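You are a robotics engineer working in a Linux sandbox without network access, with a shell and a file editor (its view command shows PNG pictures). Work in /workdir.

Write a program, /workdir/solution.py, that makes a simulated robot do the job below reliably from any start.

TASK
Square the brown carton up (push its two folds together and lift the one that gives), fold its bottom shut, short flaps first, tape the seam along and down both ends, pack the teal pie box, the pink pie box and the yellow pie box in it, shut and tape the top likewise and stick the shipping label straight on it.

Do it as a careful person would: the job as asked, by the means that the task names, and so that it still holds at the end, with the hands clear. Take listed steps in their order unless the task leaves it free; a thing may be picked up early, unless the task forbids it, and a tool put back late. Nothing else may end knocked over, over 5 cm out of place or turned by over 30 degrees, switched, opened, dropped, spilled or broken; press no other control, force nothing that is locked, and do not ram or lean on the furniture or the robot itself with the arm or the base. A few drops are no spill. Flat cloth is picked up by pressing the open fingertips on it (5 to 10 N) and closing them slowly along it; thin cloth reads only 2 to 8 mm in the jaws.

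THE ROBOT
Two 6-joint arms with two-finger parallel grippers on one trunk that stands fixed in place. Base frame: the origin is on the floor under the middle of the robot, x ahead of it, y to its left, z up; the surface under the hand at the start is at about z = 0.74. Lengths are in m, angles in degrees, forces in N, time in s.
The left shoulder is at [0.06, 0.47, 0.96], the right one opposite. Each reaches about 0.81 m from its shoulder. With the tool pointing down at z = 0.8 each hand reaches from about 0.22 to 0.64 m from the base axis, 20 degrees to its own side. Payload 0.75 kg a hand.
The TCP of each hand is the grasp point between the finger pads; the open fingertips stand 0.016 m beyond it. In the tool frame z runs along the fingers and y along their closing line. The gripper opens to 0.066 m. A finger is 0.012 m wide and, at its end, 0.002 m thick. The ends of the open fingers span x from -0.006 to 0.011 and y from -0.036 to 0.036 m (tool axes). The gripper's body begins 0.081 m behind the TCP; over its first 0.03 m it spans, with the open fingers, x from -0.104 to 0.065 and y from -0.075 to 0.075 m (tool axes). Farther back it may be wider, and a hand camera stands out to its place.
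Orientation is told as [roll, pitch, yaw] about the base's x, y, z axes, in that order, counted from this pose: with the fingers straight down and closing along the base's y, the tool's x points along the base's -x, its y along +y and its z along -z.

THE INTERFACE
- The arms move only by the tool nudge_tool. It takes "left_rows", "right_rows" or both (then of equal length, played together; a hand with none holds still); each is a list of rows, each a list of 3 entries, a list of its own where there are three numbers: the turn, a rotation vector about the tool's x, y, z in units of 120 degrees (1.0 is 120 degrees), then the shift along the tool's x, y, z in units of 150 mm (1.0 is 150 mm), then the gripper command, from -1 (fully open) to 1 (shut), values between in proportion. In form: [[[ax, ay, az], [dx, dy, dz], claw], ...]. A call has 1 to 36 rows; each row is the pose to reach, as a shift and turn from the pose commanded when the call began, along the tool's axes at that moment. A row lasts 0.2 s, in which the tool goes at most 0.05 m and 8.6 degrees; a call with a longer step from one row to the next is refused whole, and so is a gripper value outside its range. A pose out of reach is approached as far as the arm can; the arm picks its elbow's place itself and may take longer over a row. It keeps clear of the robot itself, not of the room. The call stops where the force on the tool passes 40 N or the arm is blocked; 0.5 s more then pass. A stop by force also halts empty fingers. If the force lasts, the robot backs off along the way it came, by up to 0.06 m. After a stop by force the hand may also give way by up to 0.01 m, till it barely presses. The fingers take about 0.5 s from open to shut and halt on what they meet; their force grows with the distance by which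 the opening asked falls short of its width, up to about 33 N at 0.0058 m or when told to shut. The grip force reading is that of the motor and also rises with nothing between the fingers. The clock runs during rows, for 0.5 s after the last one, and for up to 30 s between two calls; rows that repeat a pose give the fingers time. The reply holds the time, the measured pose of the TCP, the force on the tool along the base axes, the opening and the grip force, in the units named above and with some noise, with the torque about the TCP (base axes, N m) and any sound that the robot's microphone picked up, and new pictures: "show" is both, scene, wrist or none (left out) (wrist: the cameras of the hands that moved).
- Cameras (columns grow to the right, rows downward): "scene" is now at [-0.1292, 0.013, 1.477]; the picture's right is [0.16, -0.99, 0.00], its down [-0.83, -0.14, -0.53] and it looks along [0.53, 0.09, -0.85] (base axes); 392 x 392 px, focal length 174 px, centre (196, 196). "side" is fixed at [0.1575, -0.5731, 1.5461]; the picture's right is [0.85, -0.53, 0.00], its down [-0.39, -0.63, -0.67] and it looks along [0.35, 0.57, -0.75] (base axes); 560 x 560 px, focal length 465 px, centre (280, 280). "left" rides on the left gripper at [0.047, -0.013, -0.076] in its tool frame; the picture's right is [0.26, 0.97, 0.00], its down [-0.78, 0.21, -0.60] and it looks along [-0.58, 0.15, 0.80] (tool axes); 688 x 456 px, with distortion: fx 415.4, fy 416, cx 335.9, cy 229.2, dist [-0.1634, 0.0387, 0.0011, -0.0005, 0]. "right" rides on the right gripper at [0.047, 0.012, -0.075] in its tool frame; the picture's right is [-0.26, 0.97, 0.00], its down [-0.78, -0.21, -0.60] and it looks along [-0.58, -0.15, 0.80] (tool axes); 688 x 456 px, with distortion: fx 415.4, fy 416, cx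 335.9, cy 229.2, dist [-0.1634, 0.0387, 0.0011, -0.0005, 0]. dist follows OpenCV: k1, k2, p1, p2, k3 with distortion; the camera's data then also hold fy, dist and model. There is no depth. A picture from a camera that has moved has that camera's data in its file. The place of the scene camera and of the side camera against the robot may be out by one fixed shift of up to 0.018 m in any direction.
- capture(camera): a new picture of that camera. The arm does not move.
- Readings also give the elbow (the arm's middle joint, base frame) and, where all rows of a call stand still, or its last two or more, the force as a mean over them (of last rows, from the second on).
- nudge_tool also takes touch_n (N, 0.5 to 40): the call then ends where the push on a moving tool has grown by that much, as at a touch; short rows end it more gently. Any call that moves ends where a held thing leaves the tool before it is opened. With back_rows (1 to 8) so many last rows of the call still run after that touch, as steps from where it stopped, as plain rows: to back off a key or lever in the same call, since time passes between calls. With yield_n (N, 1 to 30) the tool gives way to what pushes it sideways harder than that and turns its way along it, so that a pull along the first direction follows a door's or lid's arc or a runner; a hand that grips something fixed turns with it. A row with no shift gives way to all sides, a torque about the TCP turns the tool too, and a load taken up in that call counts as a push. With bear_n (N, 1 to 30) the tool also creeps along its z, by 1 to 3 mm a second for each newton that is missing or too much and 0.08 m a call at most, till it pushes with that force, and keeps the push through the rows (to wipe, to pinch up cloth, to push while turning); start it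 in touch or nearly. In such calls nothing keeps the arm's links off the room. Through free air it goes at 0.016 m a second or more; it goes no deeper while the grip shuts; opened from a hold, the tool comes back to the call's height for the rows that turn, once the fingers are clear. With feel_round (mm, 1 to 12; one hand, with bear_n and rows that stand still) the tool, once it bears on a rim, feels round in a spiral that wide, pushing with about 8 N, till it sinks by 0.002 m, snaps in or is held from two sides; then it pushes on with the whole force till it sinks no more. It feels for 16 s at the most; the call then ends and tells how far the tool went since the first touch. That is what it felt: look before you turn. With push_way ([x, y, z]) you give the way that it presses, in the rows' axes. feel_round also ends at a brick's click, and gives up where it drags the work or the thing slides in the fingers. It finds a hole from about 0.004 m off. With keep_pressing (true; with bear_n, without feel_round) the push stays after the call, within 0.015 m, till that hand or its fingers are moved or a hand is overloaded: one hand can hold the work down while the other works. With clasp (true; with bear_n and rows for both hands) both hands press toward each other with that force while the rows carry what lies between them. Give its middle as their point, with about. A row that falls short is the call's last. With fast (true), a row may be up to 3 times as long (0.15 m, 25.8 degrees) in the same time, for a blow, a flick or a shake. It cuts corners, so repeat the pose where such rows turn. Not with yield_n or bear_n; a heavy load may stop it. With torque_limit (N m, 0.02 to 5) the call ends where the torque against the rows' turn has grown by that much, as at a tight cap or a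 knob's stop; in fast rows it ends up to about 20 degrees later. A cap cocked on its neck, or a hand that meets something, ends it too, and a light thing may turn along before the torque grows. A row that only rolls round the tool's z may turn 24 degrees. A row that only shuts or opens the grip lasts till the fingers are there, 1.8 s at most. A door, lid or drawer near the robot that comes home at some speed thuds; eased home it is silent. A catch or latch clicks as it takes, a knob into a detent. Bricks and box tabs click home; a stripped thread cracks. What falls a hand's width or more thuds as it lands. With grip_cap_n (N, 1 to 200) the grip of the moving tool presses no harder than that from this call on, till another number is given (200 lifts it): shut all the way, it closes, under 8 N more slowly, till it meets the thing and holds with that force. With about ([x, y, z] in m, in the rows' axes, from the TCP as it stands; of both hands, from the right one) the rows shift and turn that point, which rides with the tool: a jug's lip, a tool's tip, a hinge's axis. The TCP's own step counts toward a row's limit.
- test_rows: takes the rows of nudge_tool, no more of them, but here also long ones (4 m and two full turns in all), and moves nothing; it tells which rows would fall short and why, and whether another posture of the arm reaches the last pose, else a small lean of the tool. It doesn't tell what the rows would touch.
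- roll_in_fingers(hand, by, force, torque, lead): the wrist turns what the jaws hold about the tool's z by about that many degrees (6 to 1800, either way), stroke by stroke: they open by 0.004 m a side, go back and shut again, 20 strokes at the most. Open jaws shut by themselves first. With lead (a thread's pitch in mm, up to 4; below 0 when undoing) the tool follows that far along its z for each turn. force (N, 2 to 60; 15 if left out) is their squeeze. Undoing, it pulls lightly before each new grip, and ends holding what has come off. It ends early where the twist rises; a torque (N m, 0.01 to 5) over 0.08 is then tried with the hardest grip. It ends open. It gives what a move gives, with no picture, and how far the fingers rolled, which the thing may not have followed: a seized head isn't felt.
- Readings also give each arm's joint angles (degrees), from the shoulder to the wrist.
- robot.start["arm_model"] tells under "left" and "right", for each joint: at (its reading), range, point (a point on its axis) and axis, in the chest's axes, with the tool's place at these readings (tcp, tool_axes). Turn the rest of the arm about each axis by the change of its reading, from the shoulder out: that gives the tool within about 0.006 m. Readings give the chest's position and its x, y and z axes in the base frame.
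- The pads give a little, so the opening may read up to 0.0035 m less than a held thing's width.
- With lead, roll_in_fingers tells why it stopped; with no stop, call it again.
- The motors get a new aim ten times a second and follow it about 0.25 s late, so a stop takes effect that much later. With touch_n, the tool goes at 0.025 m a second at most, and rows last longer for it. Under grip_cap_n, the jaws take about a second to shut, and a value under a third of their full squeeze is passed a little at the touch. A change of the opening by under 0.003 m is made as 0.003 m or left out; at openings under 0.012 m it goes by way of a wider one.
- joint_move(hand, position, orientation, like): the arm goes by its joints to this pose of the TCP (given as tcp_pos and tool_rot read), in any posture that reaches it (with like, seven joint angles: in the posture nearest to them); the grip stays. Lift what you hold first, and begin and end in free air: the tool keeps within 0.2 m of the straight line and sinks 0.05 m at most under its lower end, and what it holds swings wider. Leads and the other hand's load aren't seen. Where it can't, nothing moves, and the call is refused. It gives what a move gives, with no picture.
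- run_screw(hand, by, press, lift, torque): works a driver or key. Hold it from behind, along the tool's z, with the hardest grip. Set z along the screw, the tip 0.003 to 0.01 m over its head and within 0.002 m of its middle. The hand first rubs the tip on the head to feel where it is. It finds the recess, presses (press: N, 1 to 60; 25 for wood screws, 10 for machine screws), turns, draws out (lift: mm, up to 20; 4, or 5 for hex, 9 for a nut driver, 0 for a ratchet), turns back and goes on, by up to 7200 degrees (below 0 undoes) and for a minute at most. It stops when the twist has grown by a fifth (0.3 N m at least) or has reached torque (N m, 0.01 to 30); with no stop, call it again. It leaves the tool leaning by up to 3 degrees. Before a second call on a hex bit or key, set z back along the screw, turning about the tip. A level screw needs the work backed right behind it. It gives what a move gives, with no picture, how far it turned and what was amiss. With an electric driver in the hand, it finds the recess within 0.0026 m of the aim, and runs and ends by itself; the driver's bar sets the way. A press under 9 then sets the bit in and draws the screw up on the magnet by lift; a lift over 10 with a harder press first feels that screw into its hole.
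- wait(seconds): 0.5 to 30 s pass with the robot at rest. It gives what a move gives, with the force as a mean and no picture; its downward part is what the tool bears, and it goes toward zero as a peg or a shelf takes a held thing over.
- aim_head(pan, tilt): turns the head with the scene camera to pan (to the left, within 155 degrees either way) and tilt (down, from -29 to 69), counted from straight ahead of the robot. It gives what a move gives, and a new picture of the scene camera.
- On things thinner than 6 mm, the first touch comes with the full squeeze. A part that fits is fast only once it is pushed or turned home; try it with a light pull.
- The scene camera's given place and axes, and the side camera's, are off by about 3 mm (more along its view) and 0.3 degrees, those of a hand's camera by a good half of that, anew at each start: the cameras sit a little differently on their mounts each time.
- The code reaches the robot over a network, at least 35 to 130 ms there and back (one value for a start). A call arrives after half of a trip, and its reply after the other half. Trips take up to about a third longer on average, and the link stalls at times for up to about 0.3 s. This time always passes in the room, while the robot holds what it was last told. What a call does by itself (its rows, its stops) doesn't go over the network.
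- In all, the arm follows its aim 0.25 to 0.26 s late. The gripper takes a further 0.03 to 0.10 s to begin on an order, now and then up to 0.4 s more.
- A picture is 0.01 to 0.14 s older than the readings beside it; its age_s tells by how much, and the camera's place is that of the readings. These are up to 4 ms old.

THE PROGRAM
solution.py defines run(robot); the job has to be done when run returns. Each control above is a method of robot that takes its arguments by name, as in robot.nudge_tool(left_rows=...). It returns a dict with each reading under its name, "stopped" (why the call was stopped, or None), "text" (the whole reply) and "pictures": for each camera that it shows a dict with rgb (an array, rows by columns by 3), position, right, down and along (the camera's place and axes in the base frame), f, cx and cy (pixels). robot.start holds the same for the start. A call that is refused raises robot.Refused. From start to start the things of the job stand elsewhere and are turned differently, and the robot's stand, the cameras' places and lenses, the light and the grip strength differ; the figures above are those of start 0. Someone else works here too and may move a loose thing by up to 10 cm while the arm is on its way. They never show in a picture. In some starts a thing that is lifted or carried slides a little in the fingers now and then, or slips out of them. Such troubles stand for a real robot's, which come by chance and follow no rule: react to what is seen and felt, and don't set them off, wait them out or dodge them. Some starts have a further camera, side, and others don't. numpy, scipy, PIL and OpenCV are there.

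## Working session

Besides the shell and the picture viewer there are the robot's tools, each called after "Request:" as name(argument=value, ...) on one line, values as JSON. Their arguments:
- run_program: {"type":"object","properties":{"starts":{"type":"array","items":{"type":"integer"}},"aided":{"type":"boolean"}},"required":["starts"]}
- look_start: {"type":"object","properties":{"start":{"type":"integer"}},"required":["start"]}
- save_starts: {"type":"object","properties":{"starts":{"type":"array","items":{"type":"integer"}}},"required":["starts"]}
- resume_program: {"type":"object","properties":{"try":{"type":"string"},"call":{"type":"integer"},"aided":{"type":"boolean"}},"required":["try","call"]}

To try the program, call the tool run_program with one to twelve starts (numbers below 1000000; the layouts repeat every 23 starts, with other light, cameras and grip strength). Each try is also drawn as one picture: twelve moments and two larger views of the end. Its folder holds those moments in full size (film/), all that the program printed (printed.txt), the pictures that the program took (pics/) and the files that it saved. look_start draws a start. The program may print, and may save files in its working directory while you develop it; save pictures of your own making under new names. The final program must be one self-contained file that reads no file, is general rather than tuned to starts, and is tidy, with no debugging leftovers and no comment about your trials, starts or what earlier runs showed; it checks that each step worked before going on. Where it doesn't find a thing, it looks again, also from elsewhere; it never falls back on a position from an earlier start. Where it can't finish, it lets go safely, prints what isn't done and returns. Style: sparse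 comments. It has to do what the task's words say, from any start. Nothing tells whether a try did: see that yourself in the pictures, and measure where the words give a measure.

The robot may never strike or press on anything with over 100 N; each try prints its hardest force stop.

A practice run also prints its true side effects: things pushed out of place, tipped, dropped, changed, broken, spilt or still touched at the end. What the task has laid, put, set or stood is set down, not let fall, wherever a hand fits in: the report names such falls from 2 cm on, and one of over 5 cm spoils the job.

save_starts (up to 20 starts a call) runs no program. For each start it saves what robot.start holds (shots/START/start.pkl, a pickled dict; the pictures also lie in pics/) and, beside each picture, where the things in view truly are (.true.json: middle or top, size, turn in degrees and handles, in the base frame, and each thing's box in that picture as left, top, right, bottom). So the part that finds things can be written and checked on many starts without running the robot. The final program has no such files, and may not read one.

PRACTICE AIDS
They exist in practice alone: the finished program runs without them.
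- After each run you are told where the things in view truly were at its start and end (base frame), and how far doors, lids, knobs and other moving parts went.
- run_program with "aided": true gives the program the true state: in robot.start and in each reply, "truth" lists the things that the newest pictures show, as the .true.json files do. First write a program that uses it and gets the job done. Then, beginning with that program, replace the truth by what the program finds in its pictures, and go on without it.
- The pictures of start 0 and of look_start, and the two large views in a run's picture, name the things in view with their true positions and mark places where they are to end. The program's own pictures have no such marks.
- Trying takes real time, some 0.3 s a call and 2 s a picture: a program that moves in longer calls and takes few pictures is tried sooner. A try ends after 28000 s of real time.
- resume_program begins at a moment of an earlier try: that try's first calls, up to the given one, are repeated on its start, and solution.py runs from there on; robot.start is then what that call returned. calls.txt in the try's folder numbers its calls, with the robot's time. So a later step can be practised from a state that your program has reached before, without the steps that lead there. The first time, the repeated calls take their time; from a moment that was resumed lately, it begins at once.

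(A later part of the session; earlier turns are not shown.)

```bash
cd /workdir && cat src/f_bot.py src/g_survey.py src/h_square.py
```

```text
# ---------------------------------------------------------------- the robot in its room

def box(*spans):
    return block(ZERO, np.eye(3), *spans)


def gap(points, corners):
    """Signed distances from points to a block."""
    edges = corners[[4, 2, 1]] - corners[0]
    sizes = np.linalg.norm(edges, axis=1)
    local = (points - corners[0]) @ (edges / sizes[:, None]).T
    beyond = np.maximum(-local, local - sizes)
    return np.linalg.norm(beyond.clip(0), axis=-1) + beyond.max(-1).clip(max=0)


def clearance(balls, blocks):
    centres, radii = balls
    return min((gap(centres, corners) - radii).min() for corners in blocks)


AWAY = {name: Aim(np.array([0.36, 0.45 * side, 1.08]), from_rpy(ZERO), 0.066) for name, side in zip(HANDS, (1, -1))}


class Bot(Mover):
    """Looks with the cameras and moves round the things that it knows of."""

    def __init__(self, robot):
        super().__init__(robot)
        self.head, self.white = np.zeros(6), {}
        self.edge = self.carton = self.gun = self.label = None
        self.pies, self.packed = {}, []
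        self.things = {'robot': [box((-0.5, 0.16), (-0.7, 0.7), (0, 0.825))],
                       'table': [box((0.18, 1.2), (-1, 1), (0, TABLE))],
                       'leaflet': [box((0.72, 1.2), (-0.45, 0.05), (0, 1.0))],
                       'unknown': [box((0.18, 1.2), (-1, 1), (0, 0.82))]}

    def snap(self, name):
        arms = self.left.bodies() + self.right.bodies()
        picture = self.robot.capture(camera=name)['pictures'][name]
        view = View(name, picture, arms, self.hands[name].reading if name in HANDS else None)
        self.place(view)
        return view

    def place(self, view):
        hand = self.hands.get(view.name)
        view.place(*((hand.mount, hand.arm, hand.offset) if hand else (self.head,)))

    def view(self, name):
        view = self.snap(name)
        view.balance(self.white[name])
        return view

    def face(self, name, target, distance, turn=0, tilt=-20):
        """Points a hand's camera at the target, from as steeply above it as the hand can get."""
        hand = self.hands[name]
        for aim in (hand.viewing(target, turn, t, 0, distance) for t in range(tilt, 60, 6)):
            if hand.reaches(aim, 0.2) and self.room(hand, hand.posture(aim)) > 0.03:
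                return self.travel(name, aim)
        raise Trouble('the %s hand cannot get a view' % name)

    def touch(self, depth=0.004, **aims):
        """Presses along each aim's force, and returns for each hand the step from its aim to the surface."""
        ways = {name: unit(aim.F) for name, aim in aims.items()}
        self.go(step=0.006, hold=1, **{name: aim.moved(ways[name] * depth) for name, aim in aims.items()})
        return [way * (way @ (self.hands[name].now.p - aims[name].p)) for name, way in ways.items()]

    def withdraw(self, by=0.07, **shifts):
        """Takes the force off the hands, then moves each by its shift and lifts it."""
        self.go(**{name: self.hands[name].aim.pushing() for name in shifts})
        self.go(**{name: self.hands[name].aim.moved(shift) for name, shift in shifts.items()})
        self.go(**{name: self.hands[name].aim.up(by) for name in shifts})

    def obstacles(self, *but):
        blocks = [corners for name, thing in self.things.items() if name not in but for corners in thing]
        return blocks + (self.carton.parts() if self.carton and 'carton' not in but else [])

    def room(self, hand, q):
        """How far the arm in the posture q stays from everything."""
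        centres, radii = balls = hand.balls(q)
        others, sizes = (self.right if hand is self.left else self.left).balls()
        apart = np.linalg.norm(centres[::3, None] - others[::2], axis=-1) - radii[::3, None] - sizes[::2]
        return min(clearance(balls, self.obstacles()), apart.min() - 0.02)

    def travel(self, name, aim, then=()):
        """Goes to an aim through free air, in a posture that suits the aims that follow."""
        hand = self.hands[name]
        goal = hand.posture(aim, then)
        need(hand.arm.solve(aim.p, aim.R, goal)[1] > -1, 'the %s hand cannot reach its place' % name)

        def raised(q, by):
            p, R = hand.arm.pose(q)
            inward = unit((hand.arm.shoulder - p) * [1, 1, 0])
            return hand.arm.solve(p + by * (Z + 0.4 * inward), R, q)[0]

        def margin(route):
            legs = zip([hand.q] + route, route)
            return min(self.room(hand, q) for a, b in legs for q in np.linspace(a, b, 2 + int(abs(b - a).max() / 0.15)))

        enough = min(0.03, self.room(hand, hand.q), self.room(hand, goal)) - 0.004
        routes = [[goal]]
        for by in (0.06, 0.12, 0.2):
            first, last = raised(hand.q, by), raised(goal, by)
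            routes += [[first, goal], [last, goal], [first, last, goal]]
        routes.append([first, hand.posture(AWAY[name]), last, goal])
        for q in next((route for route in routes if margin(route) > enough), None) or max(routes, key=margin):
            self.swing(hand, q)
        if hand.lost or abs(hand.q - hand.joints).max() > 0.04:
            self.jump(hand, goal)
        if aim.w is not None and aim.w != hand.w:
            self.grip(name, aim.w, 1)


# ---------------------------------------------------------------- survey and calibration

HEAD_AIMS = (-6, 38), (-12, 50), (4, 46)
CALIBRATION_VIEWS = {
    'left': [(-50, 20, 10, 0.36), (-40, 20, 30, 0.33), (-50, 20, -80, 0.27), (-30, 20, -100, 0.31), (10, 20, 40, 0.3),
             (40, 20, 0, 0.35), (70, 20, 100, 0.35)],
    'right': [(80, 20, 0, 0.41), (100, -40, -10, 0.27), (10, -15, -90, 0.27), (-20, 20, -10, 0.34), (-70, 20, -30, 0.36),
              (-100, -50, -80, 0.34), (-30, -5, 100, 0.26)]}


def find_flat(view):
    return find(view, FLAT, (0.5, -0.15), 0.33)


def survey(bot):
    """Finds the table's edge and the flat carton with the scene camera."""
    for name in HANDS:
        bot.travel(name, AWAY[name])
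    for pan, tilt in HEAD_AIMS:
        bot.call('aim_head', pan=pan, tilt=tilt)
        view = bot.snap('scene')
        bot.white['scene'] = table_white([view])
        view.balance(bot.white['scene'])
        bot.edge = table_edge(view)
        place = find_flat(view)
        if place is not None:
            bot.carton = Lying(*place, 2)
            return view
    raise Trouble('the flat carton was not found')


def calibration_views(bot, hand):
    views = []
    for how in CALIBRATION_VIEWS[hand.name]:
        aim = hand.viewing(bot.carton.at(0, 0.18, 0) + Y * (0.08 if hand is bot.left else -0.02), *how)
        inward = unit((hand.arm.shoulder - aim.p) * [1, 1, 0])
        for slid in (aim.moved(inward * by) for by in np.arange(0, 0.13, 0.02)):
            if hand.reaches(slid, 0.15) and bot.room(hand, hand.posture(slid)) > 0.03:
                bot.travel(hand.name, slid)
                bot.grip(hand.name, hand.w, 1)
                views.append(bot.snap(hand.name))
                break
    bot.travel(hand.name, AWAY[hand.name])
    bot.white[hand.name] = table_white(views)
    for view in views:
        view.balance(bot.white[hand.name])
    return views


def solve_calibration(bot, views):
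    """Fits the joints' offsets and the cameras' mounts so that all views agree on the flat carton."""
    def shape(values):
        bot.head = values[3:9]
        for hand, own in zip(bot.hands.values(), values[9:].reshape(2, 12)):
            hand.q = hand.q + own[:6] - hand.offset
            hand.offset, hand.mount = own[:6], own[6:]
        for view in views:
            bot.place(view)
        return FLAT.shape(values[:3])

    def mount(shift, turn):
        return np.r_[[shift] * 3, np.radians([turn] * 3)]

    arm = np.r_[np.radians([1, 0.5, 0.5, 2, 2, 2]), mount(0.002, 0.2)]
    found = fit(shape, np.r_[bot.carton.values[:3], np.zeros(30)], np.r_[0.02, 0.02, 3, mount(0.012, 0.3), arm, arm],
                views, BROWN, (0.045, 0.025, 0.012, 0.006, 0.003, 0.002), 0.0003)
    shape(found.values)
    return found


def calibrate(bot):
    before = survey(bot)
    views = [view for hand in bot.hands.values() for view in calibration_views(bot, hand)]
    after = bot.view('scene')
    place = find_flat(after)
    need(place is not None and abs((place - bot.carton.values[:3]) / [0.003, 0.003, 1]).max() < 1, 'the carton was moved')
    found = solve_calibration(bot, [before, after] + views)
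    need(found.match > 0.7, 'the cameras do not agree on the carton')
    bot.carton, bot.edge = Lying(*found.values[:3], 2), table_edge(after)


def seek(bot, name, kind, spots, distance, tilt=-20, reach=0.26):
    """Looks for a thing with a hand's camera, at one spot after the other."""
    for spot in spots:
        bot.face(name, np.r_[spot[:2], TABLE + 0.03], distance, tilt=tilt)
        place = find(bot.view(name), kind, spot, reach, bot.carton.parts())
        if place is not None:
            return place
    raise Trouble('the %s was not found' % kind.name)


def find_gun(bot):
    bot.gun = seek(bot, 'right', GUN, [(0.5, -0.53), (0.5, -0.62), (0.55, -0.42), (0.4, -0.5)], 0.38)
    bot.things['gun'] = gun_blocks(bot.gun)


def find_label(bot):
    bot.label = seek(bot, 'left', LABEL, [(0.66, 0.13), (0.62, 0.24), (0.62, 0.02)], 0.42, 20, 0.2)
    bot.things['feeder'] = feeder_blocks(bot.label)


def note_pie(bot, colour, place):
    bot.pies[colour], bot.things[colour] = place, pie_parts(place)


def find_pies(bot):
    """Finds the pie boxes that are still to be packed."""
    wanted = [colour for colour in PIES if colour not in bot.packed]
    for spot in ((0.44, 0.2), (0.42, 0.29), (0.42, 0.08), (0.52, 0.2), (0.34, 0.2), (0.45, -0.1)):
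        bot.face('left', np.r_[spot, PIE_LEVEL], 0.42)
        view = bot.view('left')
        for colour in list(wanted):
            place = find(view, PIES[colour], spot, 0.24, bot.carton.parts())
            if place is not None:
                note_pie(bot, colour, place)
                wanted.remove(colour)
        if not wanted:
            return
    raise Trouble('the %s pie box was not found' % wanted[0])


def find_things(bot):
    find_gun(bot)
    find_pies(bot)
    find_label(bot)
    bot.things.pop('unknown', None)


# ---------------------------------------------------------------- looking at the carton

def refit(views, guess):
    """The carton that the views show near the guess, and a score up to 1."""
    found = fit(lambda values: guess.like(*values).parts(), guess.values, guess.spread, views, BROWN, wobble=0.003)
    carton = guess.like(*found.values)
    parts = carton.parts()
    whole = [view for view in views if view.depth(np.concatenate(parts)).min() > 0.02]
    return found.match - 2 * np.mean([misfit(view, parts, BROWN) for view in whole]), carton


def look(bot, *names, also=()):
    """Measures the carton with the scene camera and those of the named hands, which move off it for that."""
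    for name in names:
        bot.face(name, bot.carton.centre, 0.42, -21 if name == 'left' else 32, 5)
    views = [bot.view(name) for name in ('scene', *names)]
    results = [refit(views, bot.carton)]
    if results[0][0] < 0.65:
        votes = evidence(views[0], BROWN)
        for guess in [bot.carton, *bot.carton.variants(), *also]:
            places = [(guess.x, guess.y, guess.yaw + by) for by in range(-45, 46, 9)]
            place = search(views[0], votes, lambda values: guess.like(*values).parts(), places, 0.15, 0.008)[1]
            results.append(refit(views, guess.like(*place)))
    score, carton = max(results, key=lambda result: result[0])
    need(score > 0.3, 'the carton was not recognised')
    bot.carton = carton
    return views


def still_there(bot):
    need(misfit(bot.view('scene'), bot.carton.parts(), BROWN) < 0.15, 'the carton has been moved')


# ---------------------------------------------------------------- squaring up

def flat_place(bot):
    """Where both hands can work on the flat carton, clear of the feeder."""
    for y in np.arange(-0.075, -0.12, -0.01):
        place = np.array([max(0.47, bot.edge + 0.152), y, -90])
        if clearance((np.concatenate(FLAT.shape(place)), 0), bot.things['feeder']) > 0.005:
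            break
    return place


def drag_flat(bot):
    """Slides the flat carton into place under the fingertips."""
    goal = flat_place(bot)
    for _ in range(4):
        start = np.array(bot.carton.values[:3])
        if abs((start - goal) / [0.008, 0.012, 4]).max() < 1:
            return
        spots = {'left': (0.03, 45), 'right': (0.27, 15)}

        def fingers(*place):
            flat = Lying(*place, 2)
            return tuple(tip(flat.at(0, along, 0.009),
                             leaning(lean, bearing(flat.at(0, along, 0) - bot.hands[name].arm.shoulder), True), 0, -2.5 * Z)
                         for name, (along, lean) in spots.items())

        end = goal
        if not bot.left.reaches(fingers(*start)[0], 0.03):
            spots, end = {'right': (0.18, 25)}, np.r_[goal[:2], start[2]]
        for name, aim in zip(spots, fingers(*start)):
            bot.travel(name, aim.pushing().up(0.05).back(0.02))
        still_there(bot)
        bot.go(**{name: aim.pushing().up(0.015) for name, aim in zip(spots, fingers(*start))})
        offsets = bot.touch(**dict(zip(spots, fingers(*start))))
        paths = zip(*sweep_of(fingers, [start, end], 0.008))
        bot.follow(**{name: [aim.moved(offset) for aim in path] for name, offset, path in zip(spots, offsets, paths)})
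        bot.settle(*spots, within=0.003)
        bot.withdraw(0.05, **{name: 0.015 * Z for name in spots})
        look(bot, *HANDS)
    raise Trouble('the flat carton could not be slid into place')


def lift_fold(bot):
    """Holds the lower layer by the strip that sticks out from under the upper one, and lifts the right fold."""
    flat = bot.carton

    def holder(away, height, F=ZERO):
        return tip(flat.at(away, min(0.125, flat.y + 0.2), height + 0.0015), flat.axes @ leaning(48, -3, flip=-1), 0, F)

    def lifter(along, height, F=ZERO):
        return tip(flat.at(-0.065, along, height + 0.0015), flat.axes @ leaning(45, 90), 0.06, F, y=-0.03)

    def arc(angle):
        radius = np.interp(angle, (0, 30), (0.136, 0.13))
        return lifter(LONG + radius * cos(angle) + BOARD * sin(angle), radius * sin(angle) + BOARD * (1 - cos(angle)))

    def holding():
        return 0.0015 < bot.left.tip[2] - TABLE - 0.0015 - left[2] < 0.0062

    bot.travel('left', holder(-0.125, 0.09))
    bot.travel('right', lifter(0.38, 0.08))
    still_there(bot)
    bot.go(left=holder(-0.138, 0.02), right=lifter(0.38, 0.02))
    left, right = bot.touch(left=holder(-0.138, 0, -3 * Z), right=lifter(0.38, 0, -3 * Z))
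    bot.go(step=0.005, hold=1, left=holder(-0.136, 0.0062).moved(left), right=lifter(0.38, 0, -1.5 * Z).moved(right))
    for away in (-0.13, -0.124, -0.118):
        bot.settle('left', within=0.001, tries=2)
        bot.go(step=0.002, hold=1, left=holder(away, 0.0062).moved(left))
    bot.go(step=0.002, hold=1, left=holder(-0.118, 0.003, flat.away - 8 * Z).moved(left))
    need(holding(), 'the fingers missed the lower layer')
    bot.go(step=0.004, hold=1, right=lifter(0.345, 0, -1.5 * Z).moved(right))
    for angles in ((1, 15), (15, 40), (40, 105, 40)):
        bot.follow(right=[aim.moved(right) for aim in sweep_of(arc, [(angle,) for angle in angles], 0.012)])
        need(holding(), 'the lower layer slipped away')
    bot.carton = flat.like(*flat.values[:3], 47)
    bot.withdraw(left=0.008 * Z - 0.005 * flat.away, right=0.05 * flat.along)
    look(bot, *HANDS)
    need(bot.carton.corner > 30, 'the carton did not open')


def left_fold(carton, corner, along=0.0, lean=50):
    """The open fingers low on the left wall."""
    spot = carton.at(0, 0.014 * cos(corner) / sin(corner) - 0.004 + along, 0.017)
    return tip(spot, carton.axes @ leaning(lean, -90, True), 0.06, x=-0.004)


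def right_fold(carton, corner, down=0.0, push=0.0):
    """The open fingers astride the upper right fold."""
    w = np.interp(corner, (30, 90), (0.036, 0.06))
    depth = (w / 2 * cos(corner / 2) - BOARD) / sin(corner / 2)
    R = carton.axes @ leaning(90 - corner / 2, 90)
    fold = carton.at(0, LONG + SHORT * cos(corner), BOARD + SHORT * sin(corner))
    return tip(fold + R[:, 2] * depth, R, w, push * R[:, 2] - down * Z)


def push_folds(bot):
    """Pushes the two folds together, then bends the creases on until the carton stays square."""
    carton = bot.carton
    shift = max(0, carton.at(0, 0, 0)[1] + 0.05)
    start = left_fold(carton, carton.corner, -0.016, 25 if shift > 0.03 else 50)
    bot.travel('left', start.up(0.09))
    still_there(bot)
    bot.go(step=0.02, left=start)
    bot.go(step=0.012, turn=3, hold=1, left=left_fold(carton, carton.corner, shift))
    bot.carton = carton.like(*carton.at(0, LONG / 2 + shift, 0)[:2])
    look(bot, 'right')
    carton = bot.carton
    start = right_fold(carton, carton.corner)
    bot.travel('right', start.back(0.05).up(0.02).opened(0.06))
    bot.go(right=start.back(0.035).opened(0.06))
    bot.go(step=0.01, right=start.opened(0.06), left=left_fold(carton, carton.corner))
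    corners = np.linspace(min(carton.corner, 85), 92, 12)
    bot.follow(left=[left_fold(carton, corner) for corner in corners],
               right=[right_fold(carton, corner, push=1.5) for corner in corners])
    bot.go(right=right_fold(carton, 92, 4))
    bot.withdraw(0.03, left=0.03 * Z - 0.04 * carton.along)
    bot.go(left=bot.left.aim.moved(0.1 * Z - 0.12 * carton.along - 0.08 * carton.away))
    bot.follow(right=[right_fold(carton, corner, np.interp(corner, (92, 130), (4, 1.5))) for corner in np.linspace(92, 142, 12)]
               + [right_fold(carton, corner, np.interp(corner, (92, 130), (0, 1))) for corner in np.linspace(142, 88, 12)])
    bot.carton = carton.like(*carton.values[:3], 81)
    bot.withdraw(0.03, right=0.04 * Z + 0.04 * carton.along)
    look(bot, *HANDS)
    need(bot.carton.corner > 70, 'the carton did not stay square')


def square_up(bot):
    if bot.carton.corner < 30:
        drag_flat(bot)
        lift_fold(bot)
    if bot.carton.corner < 70:
        push_folds(bot)


def pinch(bot, name, aim, then=(), back=0.06, up=0.03, check=True):
    """Takes hold of a flap."""
    ready = aim.pushing().opened(0.04)
    bot.travel(name, ready.back(back).up(up), [aim, *then])
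    if check:
        still_there(bot)
    bot.go(**{name: ready.back(0.04)})
    bot.go(step=0.015, **{name: ready})
    bot.settle(name)
    bot.grip(name, 0, 3, grip_cap_n=200)
    need(0.001 < bot.hands[name].width < 0.006, 'the fingers missed the flap')


def let_go(bot, name, back=0.06):
    hand = bot.hands[name]
    bot.go(hold=1, **{name: hand.aim.pushing().opened(0.025)})
    bot.go(**{name: hand.aim.back(back)})


def upturned(bot):
    return max(0.405, bot.edge + 0.095), -0.125, 90


def turn_over(bot):
    """Takes the carton by a bottom flap and stands it on its top flaps."""
    if isinstance(bot.carton, Standing):
        return
    lying = bot.carton
    standing = Standing(*upturned(bot), lying.corner, 0, 0, 0, 0, inverted=True)

    def held(x, y, z, yaw, turn):
        a = heading(yaw)
        inward = about(a, turn) @ heading(yaw - 90)
        return Aim(np.array([x, y, z]) - inward * 0.056, frame(inward * cos(16) + a * sin(16), np.cross(a, inward)), 0)

    start = lying.centre - lying.away * HEIGHT / 2 + Z * (SHORT * sin(lying.corner) + BOARD) / 2
    end, yaw = standing.at(0, (SHORT + BOARD) / 2), lying.yaw + 180
    keys = [(*start, yaw, 0), (*start + 0.02 * Z, yaw, 0)]
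    for turn in range(15, 91, 15):
        x, y, _ = start + (end - start) * (turn / 90) ** 2
        keys.append((x, y, TABLE + 0.017 + 0.156 * cos(turn) + 0.177 * sin(turn), yaw + (90 - yaw) * turn / 90, turn))
    path, landing = sweep_of(held, keys), sweep_of(held, [keys[-1], (*end + 0.01 * Z, 90, 92), (*end, 90, 90)], 0.005)
    pinch(bot, 'right', held(*keys[0]), path, 0.05, 0.07)
    bot.right.carry(0.8)
    try:
        bot.follow(right=path)
        bot.carton = standing
        bot.follow(right=landing)
    finally:
        bot.right.carry()
    let_go(bot, 'right')
    look(bot, *HANDS, also=[lying])
    need(isinstance(bot.carton, Standing), 'the carton did not stand up')
```

```bash
cd /workdir && cat src/i_fold.py src/j_tape.py
```

```text
# ---------------------------------------------------------------- folding the flaps

WORK = 0.397, -0.114, 150


def flap_pinch(carton, side, angle=0, along=0.0, lean=0, flip=-1, F=ZERO):
    """The jaws round a long flap: side is 1 for the far one and -1 for the near one."""
    edge, normal = flap_axes(carton.far * side, angle)
    hinge = carton.at(along - side * SHORT / 2 * cos(carton.corner), side * SHORT / 2 * sin(carton.corner))
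    R = frame(-edge * cos(lean) - carton.a * sin(lean), flip * side * normal)
    return Aim(hinge + edge * 0.055 + normal * BOARD / 2, R, 0, F)


def short_push(carton, end, angle, far, lean, side, gap=0.0, force=0.0, radius=None):
    """The shut fingers on the outside of a short flap: end is 1 for the left one and -1 for the right one."""
    out = carton.a * end
    edge, normal = flap_axes(out, angle)
    radius = radius or np.interp(angle, (50, 100, 135), (0.064, 0.045, 0.035))
    hinge = carton.at(end * LONG / 2 - far * cos(carton.corner), far, -0.004)
    R = about(-carton.a, side) @ leaning(np.interp(angle, (0, 60, 130), lean), bearing(-out), flip=-end)
    return tip(hinge + edge * radius + normal * (BOARD + 0.002 + gap), R, 0, -normal * force)


def squared_about(carton, side):
    """The carton with right corners and its far or near wall left in place."""
    return carton.like(*carton.at(-side * SHORT / 2 * cos(carton.corner))[:2], carton.yaw, 90)


def slide(bot, goal, side=-1, along=0.0, via=()):
    """Drags the standing carton by a long flap to the goal (x, y, yaw), and keeps hold of it."""
    carton = bot.carton
    angle = carton.flaps[FAR if side > 0 else NEAR]

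    def held(*place):
        return flap_pinch(carton.like(*place), side, angle, along)

    path = sweep_of(held, [carton.values[:3], *via, goal], 0.012, 4)
    pinch(bot, 'right', held(*carton.values[:3]), path)
    bot.follow(right=path)
    bot.settle('right', within=0.002)
    bot.carton = carton.like(*goal)


def near_to(carton, goal, within=(0.01, 0.01, 5)):
    return (abs(np.subtract(carton.values[:3], goal)) < within).all()


def fold_left_short(bot):
    """The right hand holds the far wall while the left one squares the corners and folds the left flap."""
    carton = bot.carton
    square = squared_about(carton, 1)
    pinch(bot, 'right', flap_pinch(carton, 1, carton.flaps[FAR], -0.05, -16))
    hold = bot.right.aim

    def push(angle, far=0.058, **how):
        return short_push(square, 1, angle, far, (35, 28, 16), 24, **how)

    start = push(0, -0.055, gap=0.02 + SHORT * max(0, cos(carton.corner)), radius=0.01)
    bot.travel('left', start.up(0.1), [push(angle) for angle in range(0, 140, 20)])
    bot.go(left=start)
    bot.go(step=0.008, hold=1, left=push(0, -0.055, gap=-0.003, force=0.5, radius=0.01))
    bot.go(left=push(0, -0.055, gap=0.025, radius=0.01))
    bot.go(left=push(0, gap=0.025))
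    bot.settle('left')
    bot.go(step=0.008, left=push(0))
    angles = np.arange(2, 137, 4)
    bot.follow(left=[push(angle, force=2) for angle in angles],
               right=[hold.pushing(square.a * np.interp(angle, (0, 10, 100, 130), (0, 2, 2, 0))) for angle in angles])
    bot.follow(left=[push(angle) for angle in range(130, 45, -8)], right=[hold])
    bot.carton = square.with_flaps(left=66)
    bot.withdraw(0.04, left=0.04 * square.a - 0.02 * square.far + 0.04 * Z)
    let_go(bot, 'right')
    look(bot, *HANDS)


def fold_right_short(bot):
    """The left hand holds the near wall while the right one folds the right flap."""
    carton = bot.carton
    pinch(bot, 'left', flap_pinch(carton, -1, carton.flaps[NEAR], 0.065, 30, 1))
    hold = bot.left.aim

    def push(angle, **how):
        return short_push(carton, -1, angle, np.interp(angle, (70, 115), (-0.035, 0.015)), (30, 25, 16),
                          np.interp(angle, (70, 120), (0, 12)), **how)

    bot.travel('right', push(0, gap=0.03).up(0.05), [push(angle) for angle in range(0, 130, 20)])
    bot.go(right=push(0, gap=0.03))
    bot.go(step=0.008, right=push(0))
    angles = np.arange(4, 122, 4)
    bot.follow(right=[push(angle, force=min(4, 1 + angle / 4)) for angle in angles],
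               left=[hold.pushing(-carton.a * np.interp(angle, (0, 30, 60, 100), (1, 4.5, 4, 0))) for angle in angles])
    bot.follow(right=[push(angle) for angle in range(116, 40, -8)], left=[hold])
    bot.carton = carton.with_flaps(right=58)
    bot.withdraw(right=ZERO)
    let_go(bot, 'left')
    look(bot, *HANDS)


def fold_bottom_shorts(bot):
    for flap, fold in ((LEFT, fold_left_short), (RIGHT, fold_right_short)):
        if bot.carton.flaps[flap] < 42:
            bot.carton = bot.carton.facing(90)
            if not near_to(bot.carton, upturned(bot), (0.025, 0.025, 12)):
                slide(bot, upturned(bot))
                let_go(bot, 'right')
                look(bot, *HANDS)
            fold(bot)
            need(bot.carton.flaps[flap] >= 42, 'a short flap did not stay folded')


def fold_top_shorts(bot):
    """Both hands fold the short flaps at once, so that their pushes cancel."""
    carton = bot.carton
    if min(carton.flaps[LEFT], carton.flaps[RIGHT]) >= 42:
        return

    def push(angle, **how):
        sides = {'left': (1, np.interp(angle, (60, 120), (0, 10))), 'right': (-1, np.interp(angle, (60, 120), (20, 10)))}
        return {name: short_push(carton, end, angle, 0, (28, 25, 18), side, **how) for name, (end, side) in sides.items()}

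    def play(steps):
        bot.follow(**{name: [step[name] for step in steps] for name in HANDS})

    for name, aim in push(0, gap=0.025).items():
        bot.travel(name, aim.up(0.05), [push(angle)[name] for angle in range(0, 140, 20)])
    still_there(bot)
    bot.go(**push(0, gap=0.025))
    bot.go(step=0.008, **push(0))
    play([push(angle, force=min(3, 1 + angle / 4)) for angle in range(2, 132, 4)])
    play([push(angle) for angle in range(126, 50, -8)])
    bot.carton = carton.with_flaps(left=66, right=66)
    bot.withdraw(0.08, left=ZERO, right=ZERO)
    look(bot, *HANDS)
    need(min(bot.carton.flaps[LEFT], bot.carton.flaps[RIGHT]) >= 42, 'the short flaps did not stay folded')


def bring_to_work(bot):
    """Puts the carton where it is shut, taped and labelled."""
    for _ in range(3):
        bot.carton = bot.carton.facing(WORK[2])
        if near_to(bot.carton, WORK):
            return
        slide(bot, WORK)
        let_go(bot, 'right')
        look(bot, *HANDS)
    need(near_to(bot.carton, WORK, (0.02, 0.02, 8)), 'the carton could not be slid into place')


def near_sweep(carton, angle, gap=0.0, force=0.0):
    """One finger of the left hand on the near flap; once that is shut, the other one rests on the far flap."""
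    w = 0.034
    edge, normal = flap_axes(-carton.far, angle)
    spot = carton.at(0.05, w / 2 - SHORT / 2, 0.004) + edge * (SHORT - w) / 2 + normal * (BOARD + gap)
    return tip(spot, leaning(45, carton.yaw + 180, True, -1), w, -normal * force)


def shut_long_flaps(bot):
    """Ends with the left hand holding both long flaps down."""
    carton = bot.carton
    far, near = carton.flaps[FAR], carton.flaps[NEAR]

    def twist(angle, down=0.0):
        return flap_pinch(carton, 1, angle, 0.09, 50, F=-down * Z)

    def across_shorts(height, far=0.015, down=0.0):
        R = about(-carton.a, 20) @ leaning(46.5, carton.yaw)
        return tip(carton.at(0.055, far, height), R, 0, -down * Z, x=0.006)

    def on_far_flap(angle, down=0.0):
        height = BOARD + 0.002 + (SHORT / 2 - 0.02) * cos(angle) / sin(angle)
        return tip(carton.at(-0.04, 0.02, height), leaning(25, carton.yaw, True), 0, -down * Z)

    pinch(bot, 'left', twist(far), [twist(angle) for angle in range(0, 80, 10)])
    if far < 30:
        bot.travel('right', across_shorts(0.13))
        bot.go(right=across_shorts(0.05))
        bot.go(step=0.008, hold=1, right=across_shorts(-0.005, down=10))
        bot.follow(left=[twist(angle, 2) for angle in np.linspace(far, 40, 9)])
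        bot.go(right=across_shorts(0.02, 0.005))
        bot.go(right=across_shorts(0.11, 0))
    bot.follow(left=[twist(angle, 4) for angle in np.linspace(max(far, 40), 70, 7)])
    bot.carton = carton.with_flaps(70, near, 88, 88)
    bot.travel('right', on_far_flap(70).up(0.09))
    bot.go(right=on_far_flap(70).up(0.012))
    bot.go(step=0.005, right=on_far_flap(70, 4))
    bot.go(hold=1, left=twist(70).opened(0.008))
    bot.go(step=0.015, left=twist(70).opened(0.008).back(0.04))
    bot.go(step=0.004, hold=1, right=on_far_flap(90, 10))
    need(bot.right.tip[2] < carton.top[2] + 0.017, 'the far flap did not shut')
    bot.go(left=bot.left.aim.moved(0.09 * Z + 0.01 * carton.a))
    start = near_sweep(carton, near, 0.018)
    bot.go(left=start.up(0.05))
    bot.go(left=start)
    bot.go(step=0.006, left=near_sweep(carton, near))
    bot.follow(left=[near_sweep(carton, angle, force=np.interp(angle - near, (0, 30, 90 - near + 1e-3), (1, 4, 7)))
                     for angle in np.linspace(near, 90, 18)])
    bot.go(hold=1, left=near_sweep(carton, 90, force=9))
    bot.carton = carton.with_flaps(90, 90, 90, 90)
    bot.withdraw(0.03, right=0.02 * Z)
    bot.go(right=bot.right.aim.moved(0.07 * Z + 0.08 * heading(carton.yaw + 130)))
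    look(bot, 'right')
    need(min(bot.carton.flaps) > 75, 'the flaps did not shut')


# ---------------------------------------------------------------- taping

ROLLER = 0.012


class Grip:
    """How the gun sits in the right hand: the fingers' pitch, and the TCP's place along and over the handle."""

    def __init__(self, pitch, along=-0.19, over=-0.006):
        self.values = pitch, along, over
        self.R, self.p = from_rpy((0, -pitch, 0)) @ about(Z, 180), np.array([along, 0.033, over])

    def parts(self, aim):
        axes = aim.R @ self.R.T
        return gun_parts(aim.p - axes @ self.p, axes.T)

    def load(self, hand):
        outline = np.concatenate([*gun_parts(ZERO, np.eye(3)), box((-ROLLER, ROLLER), (-ROLLER, 0.03), (-0.026, 0.026))])
        hand.carry(4.5, (outline - self.p) @ self.R, ([-0.13, 0.045, 0] - self.p) @ self.R, -self.p @ self.R)

    def rolling(self, carton, along, height, lean, F=ZERO):
        """The roller's middle over the seam, with the handle leaning ahead."""
        forward, ahead = -Z * cos(lean) - carton.a * sin(lean), carton.a * cos(lean) - Z * sin(lean)
        axes = np.column_stack([forward, -ahead, -carton.far])
        return Aim(carton.at(along, 0, height) + axes @ self.p, axes @ self.R, 0, F)


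def on_handle(gun, lean=25, along=-0.183, over=-0.002):
    axes = about(Z, gun[2])
    R = axes @ about(X, -12) @ from_rpy((0, -lean, 0)) @ about(Z, 180)
    return Aim(np.r_[gun[:2], GUN_LEVEL] + axes @ [along, 0.033, over], R, 0.045)


def take_gun(bot, then):
    for _ in range(3):
        find_gun(bot)
        bot.travel('right', on_handle(bot.gun).back(0.09).up(0.1).moved(0.08 * heading(bot.gun[2])).opened(0.066), then)
        closer = find(bot.view('right'), GUN, bot.gun, 0.2, bot.carton.parts())
        if closer is not None and norm(closer[:2] - bot.gun[:2]) < 0.03:
            bot.gun = closer
            break
    else:
        raise Trouble('the tape gun was not seen from close by')
    aim = on_handle(bot.gun)
    bot.go(right=aim.back(0.07))
    bot.go(step=0.015, hold=1, right=aim)
    bot.settle('right')
    bot.grip('right', 0, 4, grip_cap_n=200)
    need(0.017 < bot.right.width < 0.027, 'the fingers missed the handle of the tape gun')
    del bot.things['gun']
    Grip(50).load(bot.right)
    bot.go(step=0.015, hold=2, right=bot.right.aim.up(0.2))


def measure_grip(bot, grip):
    views = [bot.view('right'), bot.view('scene')]
    return Grip(*grip.values)


def return_gun(bot, grip):
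    """Lays the gun where it was taken from; it comes down nose first and levels itself in the fingers."""
    aim = on_handle(bot.gun, 28, *grip.values[1:]).opened(0)
    hand = bot.right
    bot.travel('right', aim.up(0.16), [aim.up(0.08), aim])
    bot.go(step=0.02, right=aim.up(0.1))
    hand.weight = 2
    bot.go(step=0.008, right=aim.up(0.02))
    hand.carry()
    bot.go(step=0.005, hold=1, right=aim.up(0.003))
    bot.grip('right', 0.045)
    bot.go(right=hand.aim.back(0.08))
    bot.things['gun'] = gun_blocks(bot.gun)


def steadying(carton, down=0.0):
    return tip(carton.at(0.03, 0.058, 0.005), leaning(48, carton.yaw + 90, True), 0.05, -down * Z)


def run_tape(bot, grip):
    """Rolls up one end, along the seam and down the other end; the corners are rounded in the air."""
    carton = bot.carton
    wall, top = LONG / 2 + BOARD + ROLLER, BOARD / 2 + ROLLER

    def roller(along, height, lean, F=ZERO):
        return grip.rolling(carton, along, height, lean, F)

    bot.go(right=roller(-wall - 0.02, 0.035, -15))
    bot.go(right=roller(-wall - 0.014, -0.054, -15))
    bot.settle('right')
    [inward] = bot.touch(right=roller(-wall, -0.054, -15, 3 * carton.a))
    bot.go(step=0.005, right=roller(-wall, -0.008, -15, 3 * carton.a).moved(inward))
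    bot.go(hold=1, right=roller(-wall - 0.006, -0.008, -15))
    bot.go(step=0.008, right=roller(-wall - 0.006, top + 0.014, -15))
    bot.go(step=0.008, right=roller(-0.097, top + 0.012, -15))
    bot.settle('right')
    [down] = bot.touch(right=roller(-0.097, top, -15, -5 * Z))
    force = 0.4 * carton.a - 5.3 * Z
    bot.go(step=0.006, right=roller(-0.06, top, -15, force).moved(down))
    bot.go(step=0.006, turn=3, right=roller(0, top, 10, force).moved(down))
    bot.withdraw(0.015, left=0.015 * Z)
    bot.go(left=steadying(carton).up(0.03))
    bot.go(left=steadying(carton))
    bot.go(hold=1, left=steadying(carton, 8))
    bot.go(step=0.006, hold=1, right=roller(0.098, top, 10, force).moved(down))
    bot.go(right=roller(0.1, top + 0.008, 10).moved(down))
    bot.go(step=0.008, turn=5, right=roller(wall + 0.014, top + 0.006, 58).moved(down))
    bot.go(step=0.008, right=roller(wall + 0.013, -0.01, 60).moved(down))
    bot.settle('right')
    [inward] = bot.touch(right=roller(wall, -0.011, 60, -3 * carton.a).moved(down))
    bot.go(step=0.005, hold=1, right=roller(wall, -0.053, 60, -3 * carton.a - 0.5 * Z).moved(down + inward))
    bot.go(right=roller(wall + 0.004, -0.053, 60).moved(down))
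    away = (0.004, -0.053, 60), (0.015, -0.056, 55), (0.03, -0.056, 40), (0.055, -0.04, 30), (0.07, 0, 25), (0.07, 0.04, 25), (0.04, 0.09, 20)
    bot.follow(right=sweep_of(lambda out, *rest: roller(wall + out, *rest), away, 0.01, 3))
    bot.withdraw(0.03, left=0.02 * Z)
    bot.go(left=bot.left.aim.moved(0.06 * Z + 0.12 * heading(carton.yaw - 60)), right=roller(0.05, 0.13, 10))


def shut_and_tape(bot):
    shut_long_flaps(bot)
    grip = Grip(50)
    course = [grip.rolling(bot.carton, *key) for key in ((-0.14, 0.035, -15), (-0.12, -0.05, -15), (0, 0.015, 10), (0.12, -0.05, 60))]
    take_gun(bot, course)
    try:
        bot.travel('right', course[0], course)
        bot.settle('right')
        grip = measure_grip(bot, grip)
        grip.load(bot.right)
        run_tape(bot, grip)
    finally:
        return_gun(bot, grip)
    look(bot, *HANDS)
    need(min(bot.carton.flaps) > 75, 'the tape does not hold the flaps')
```

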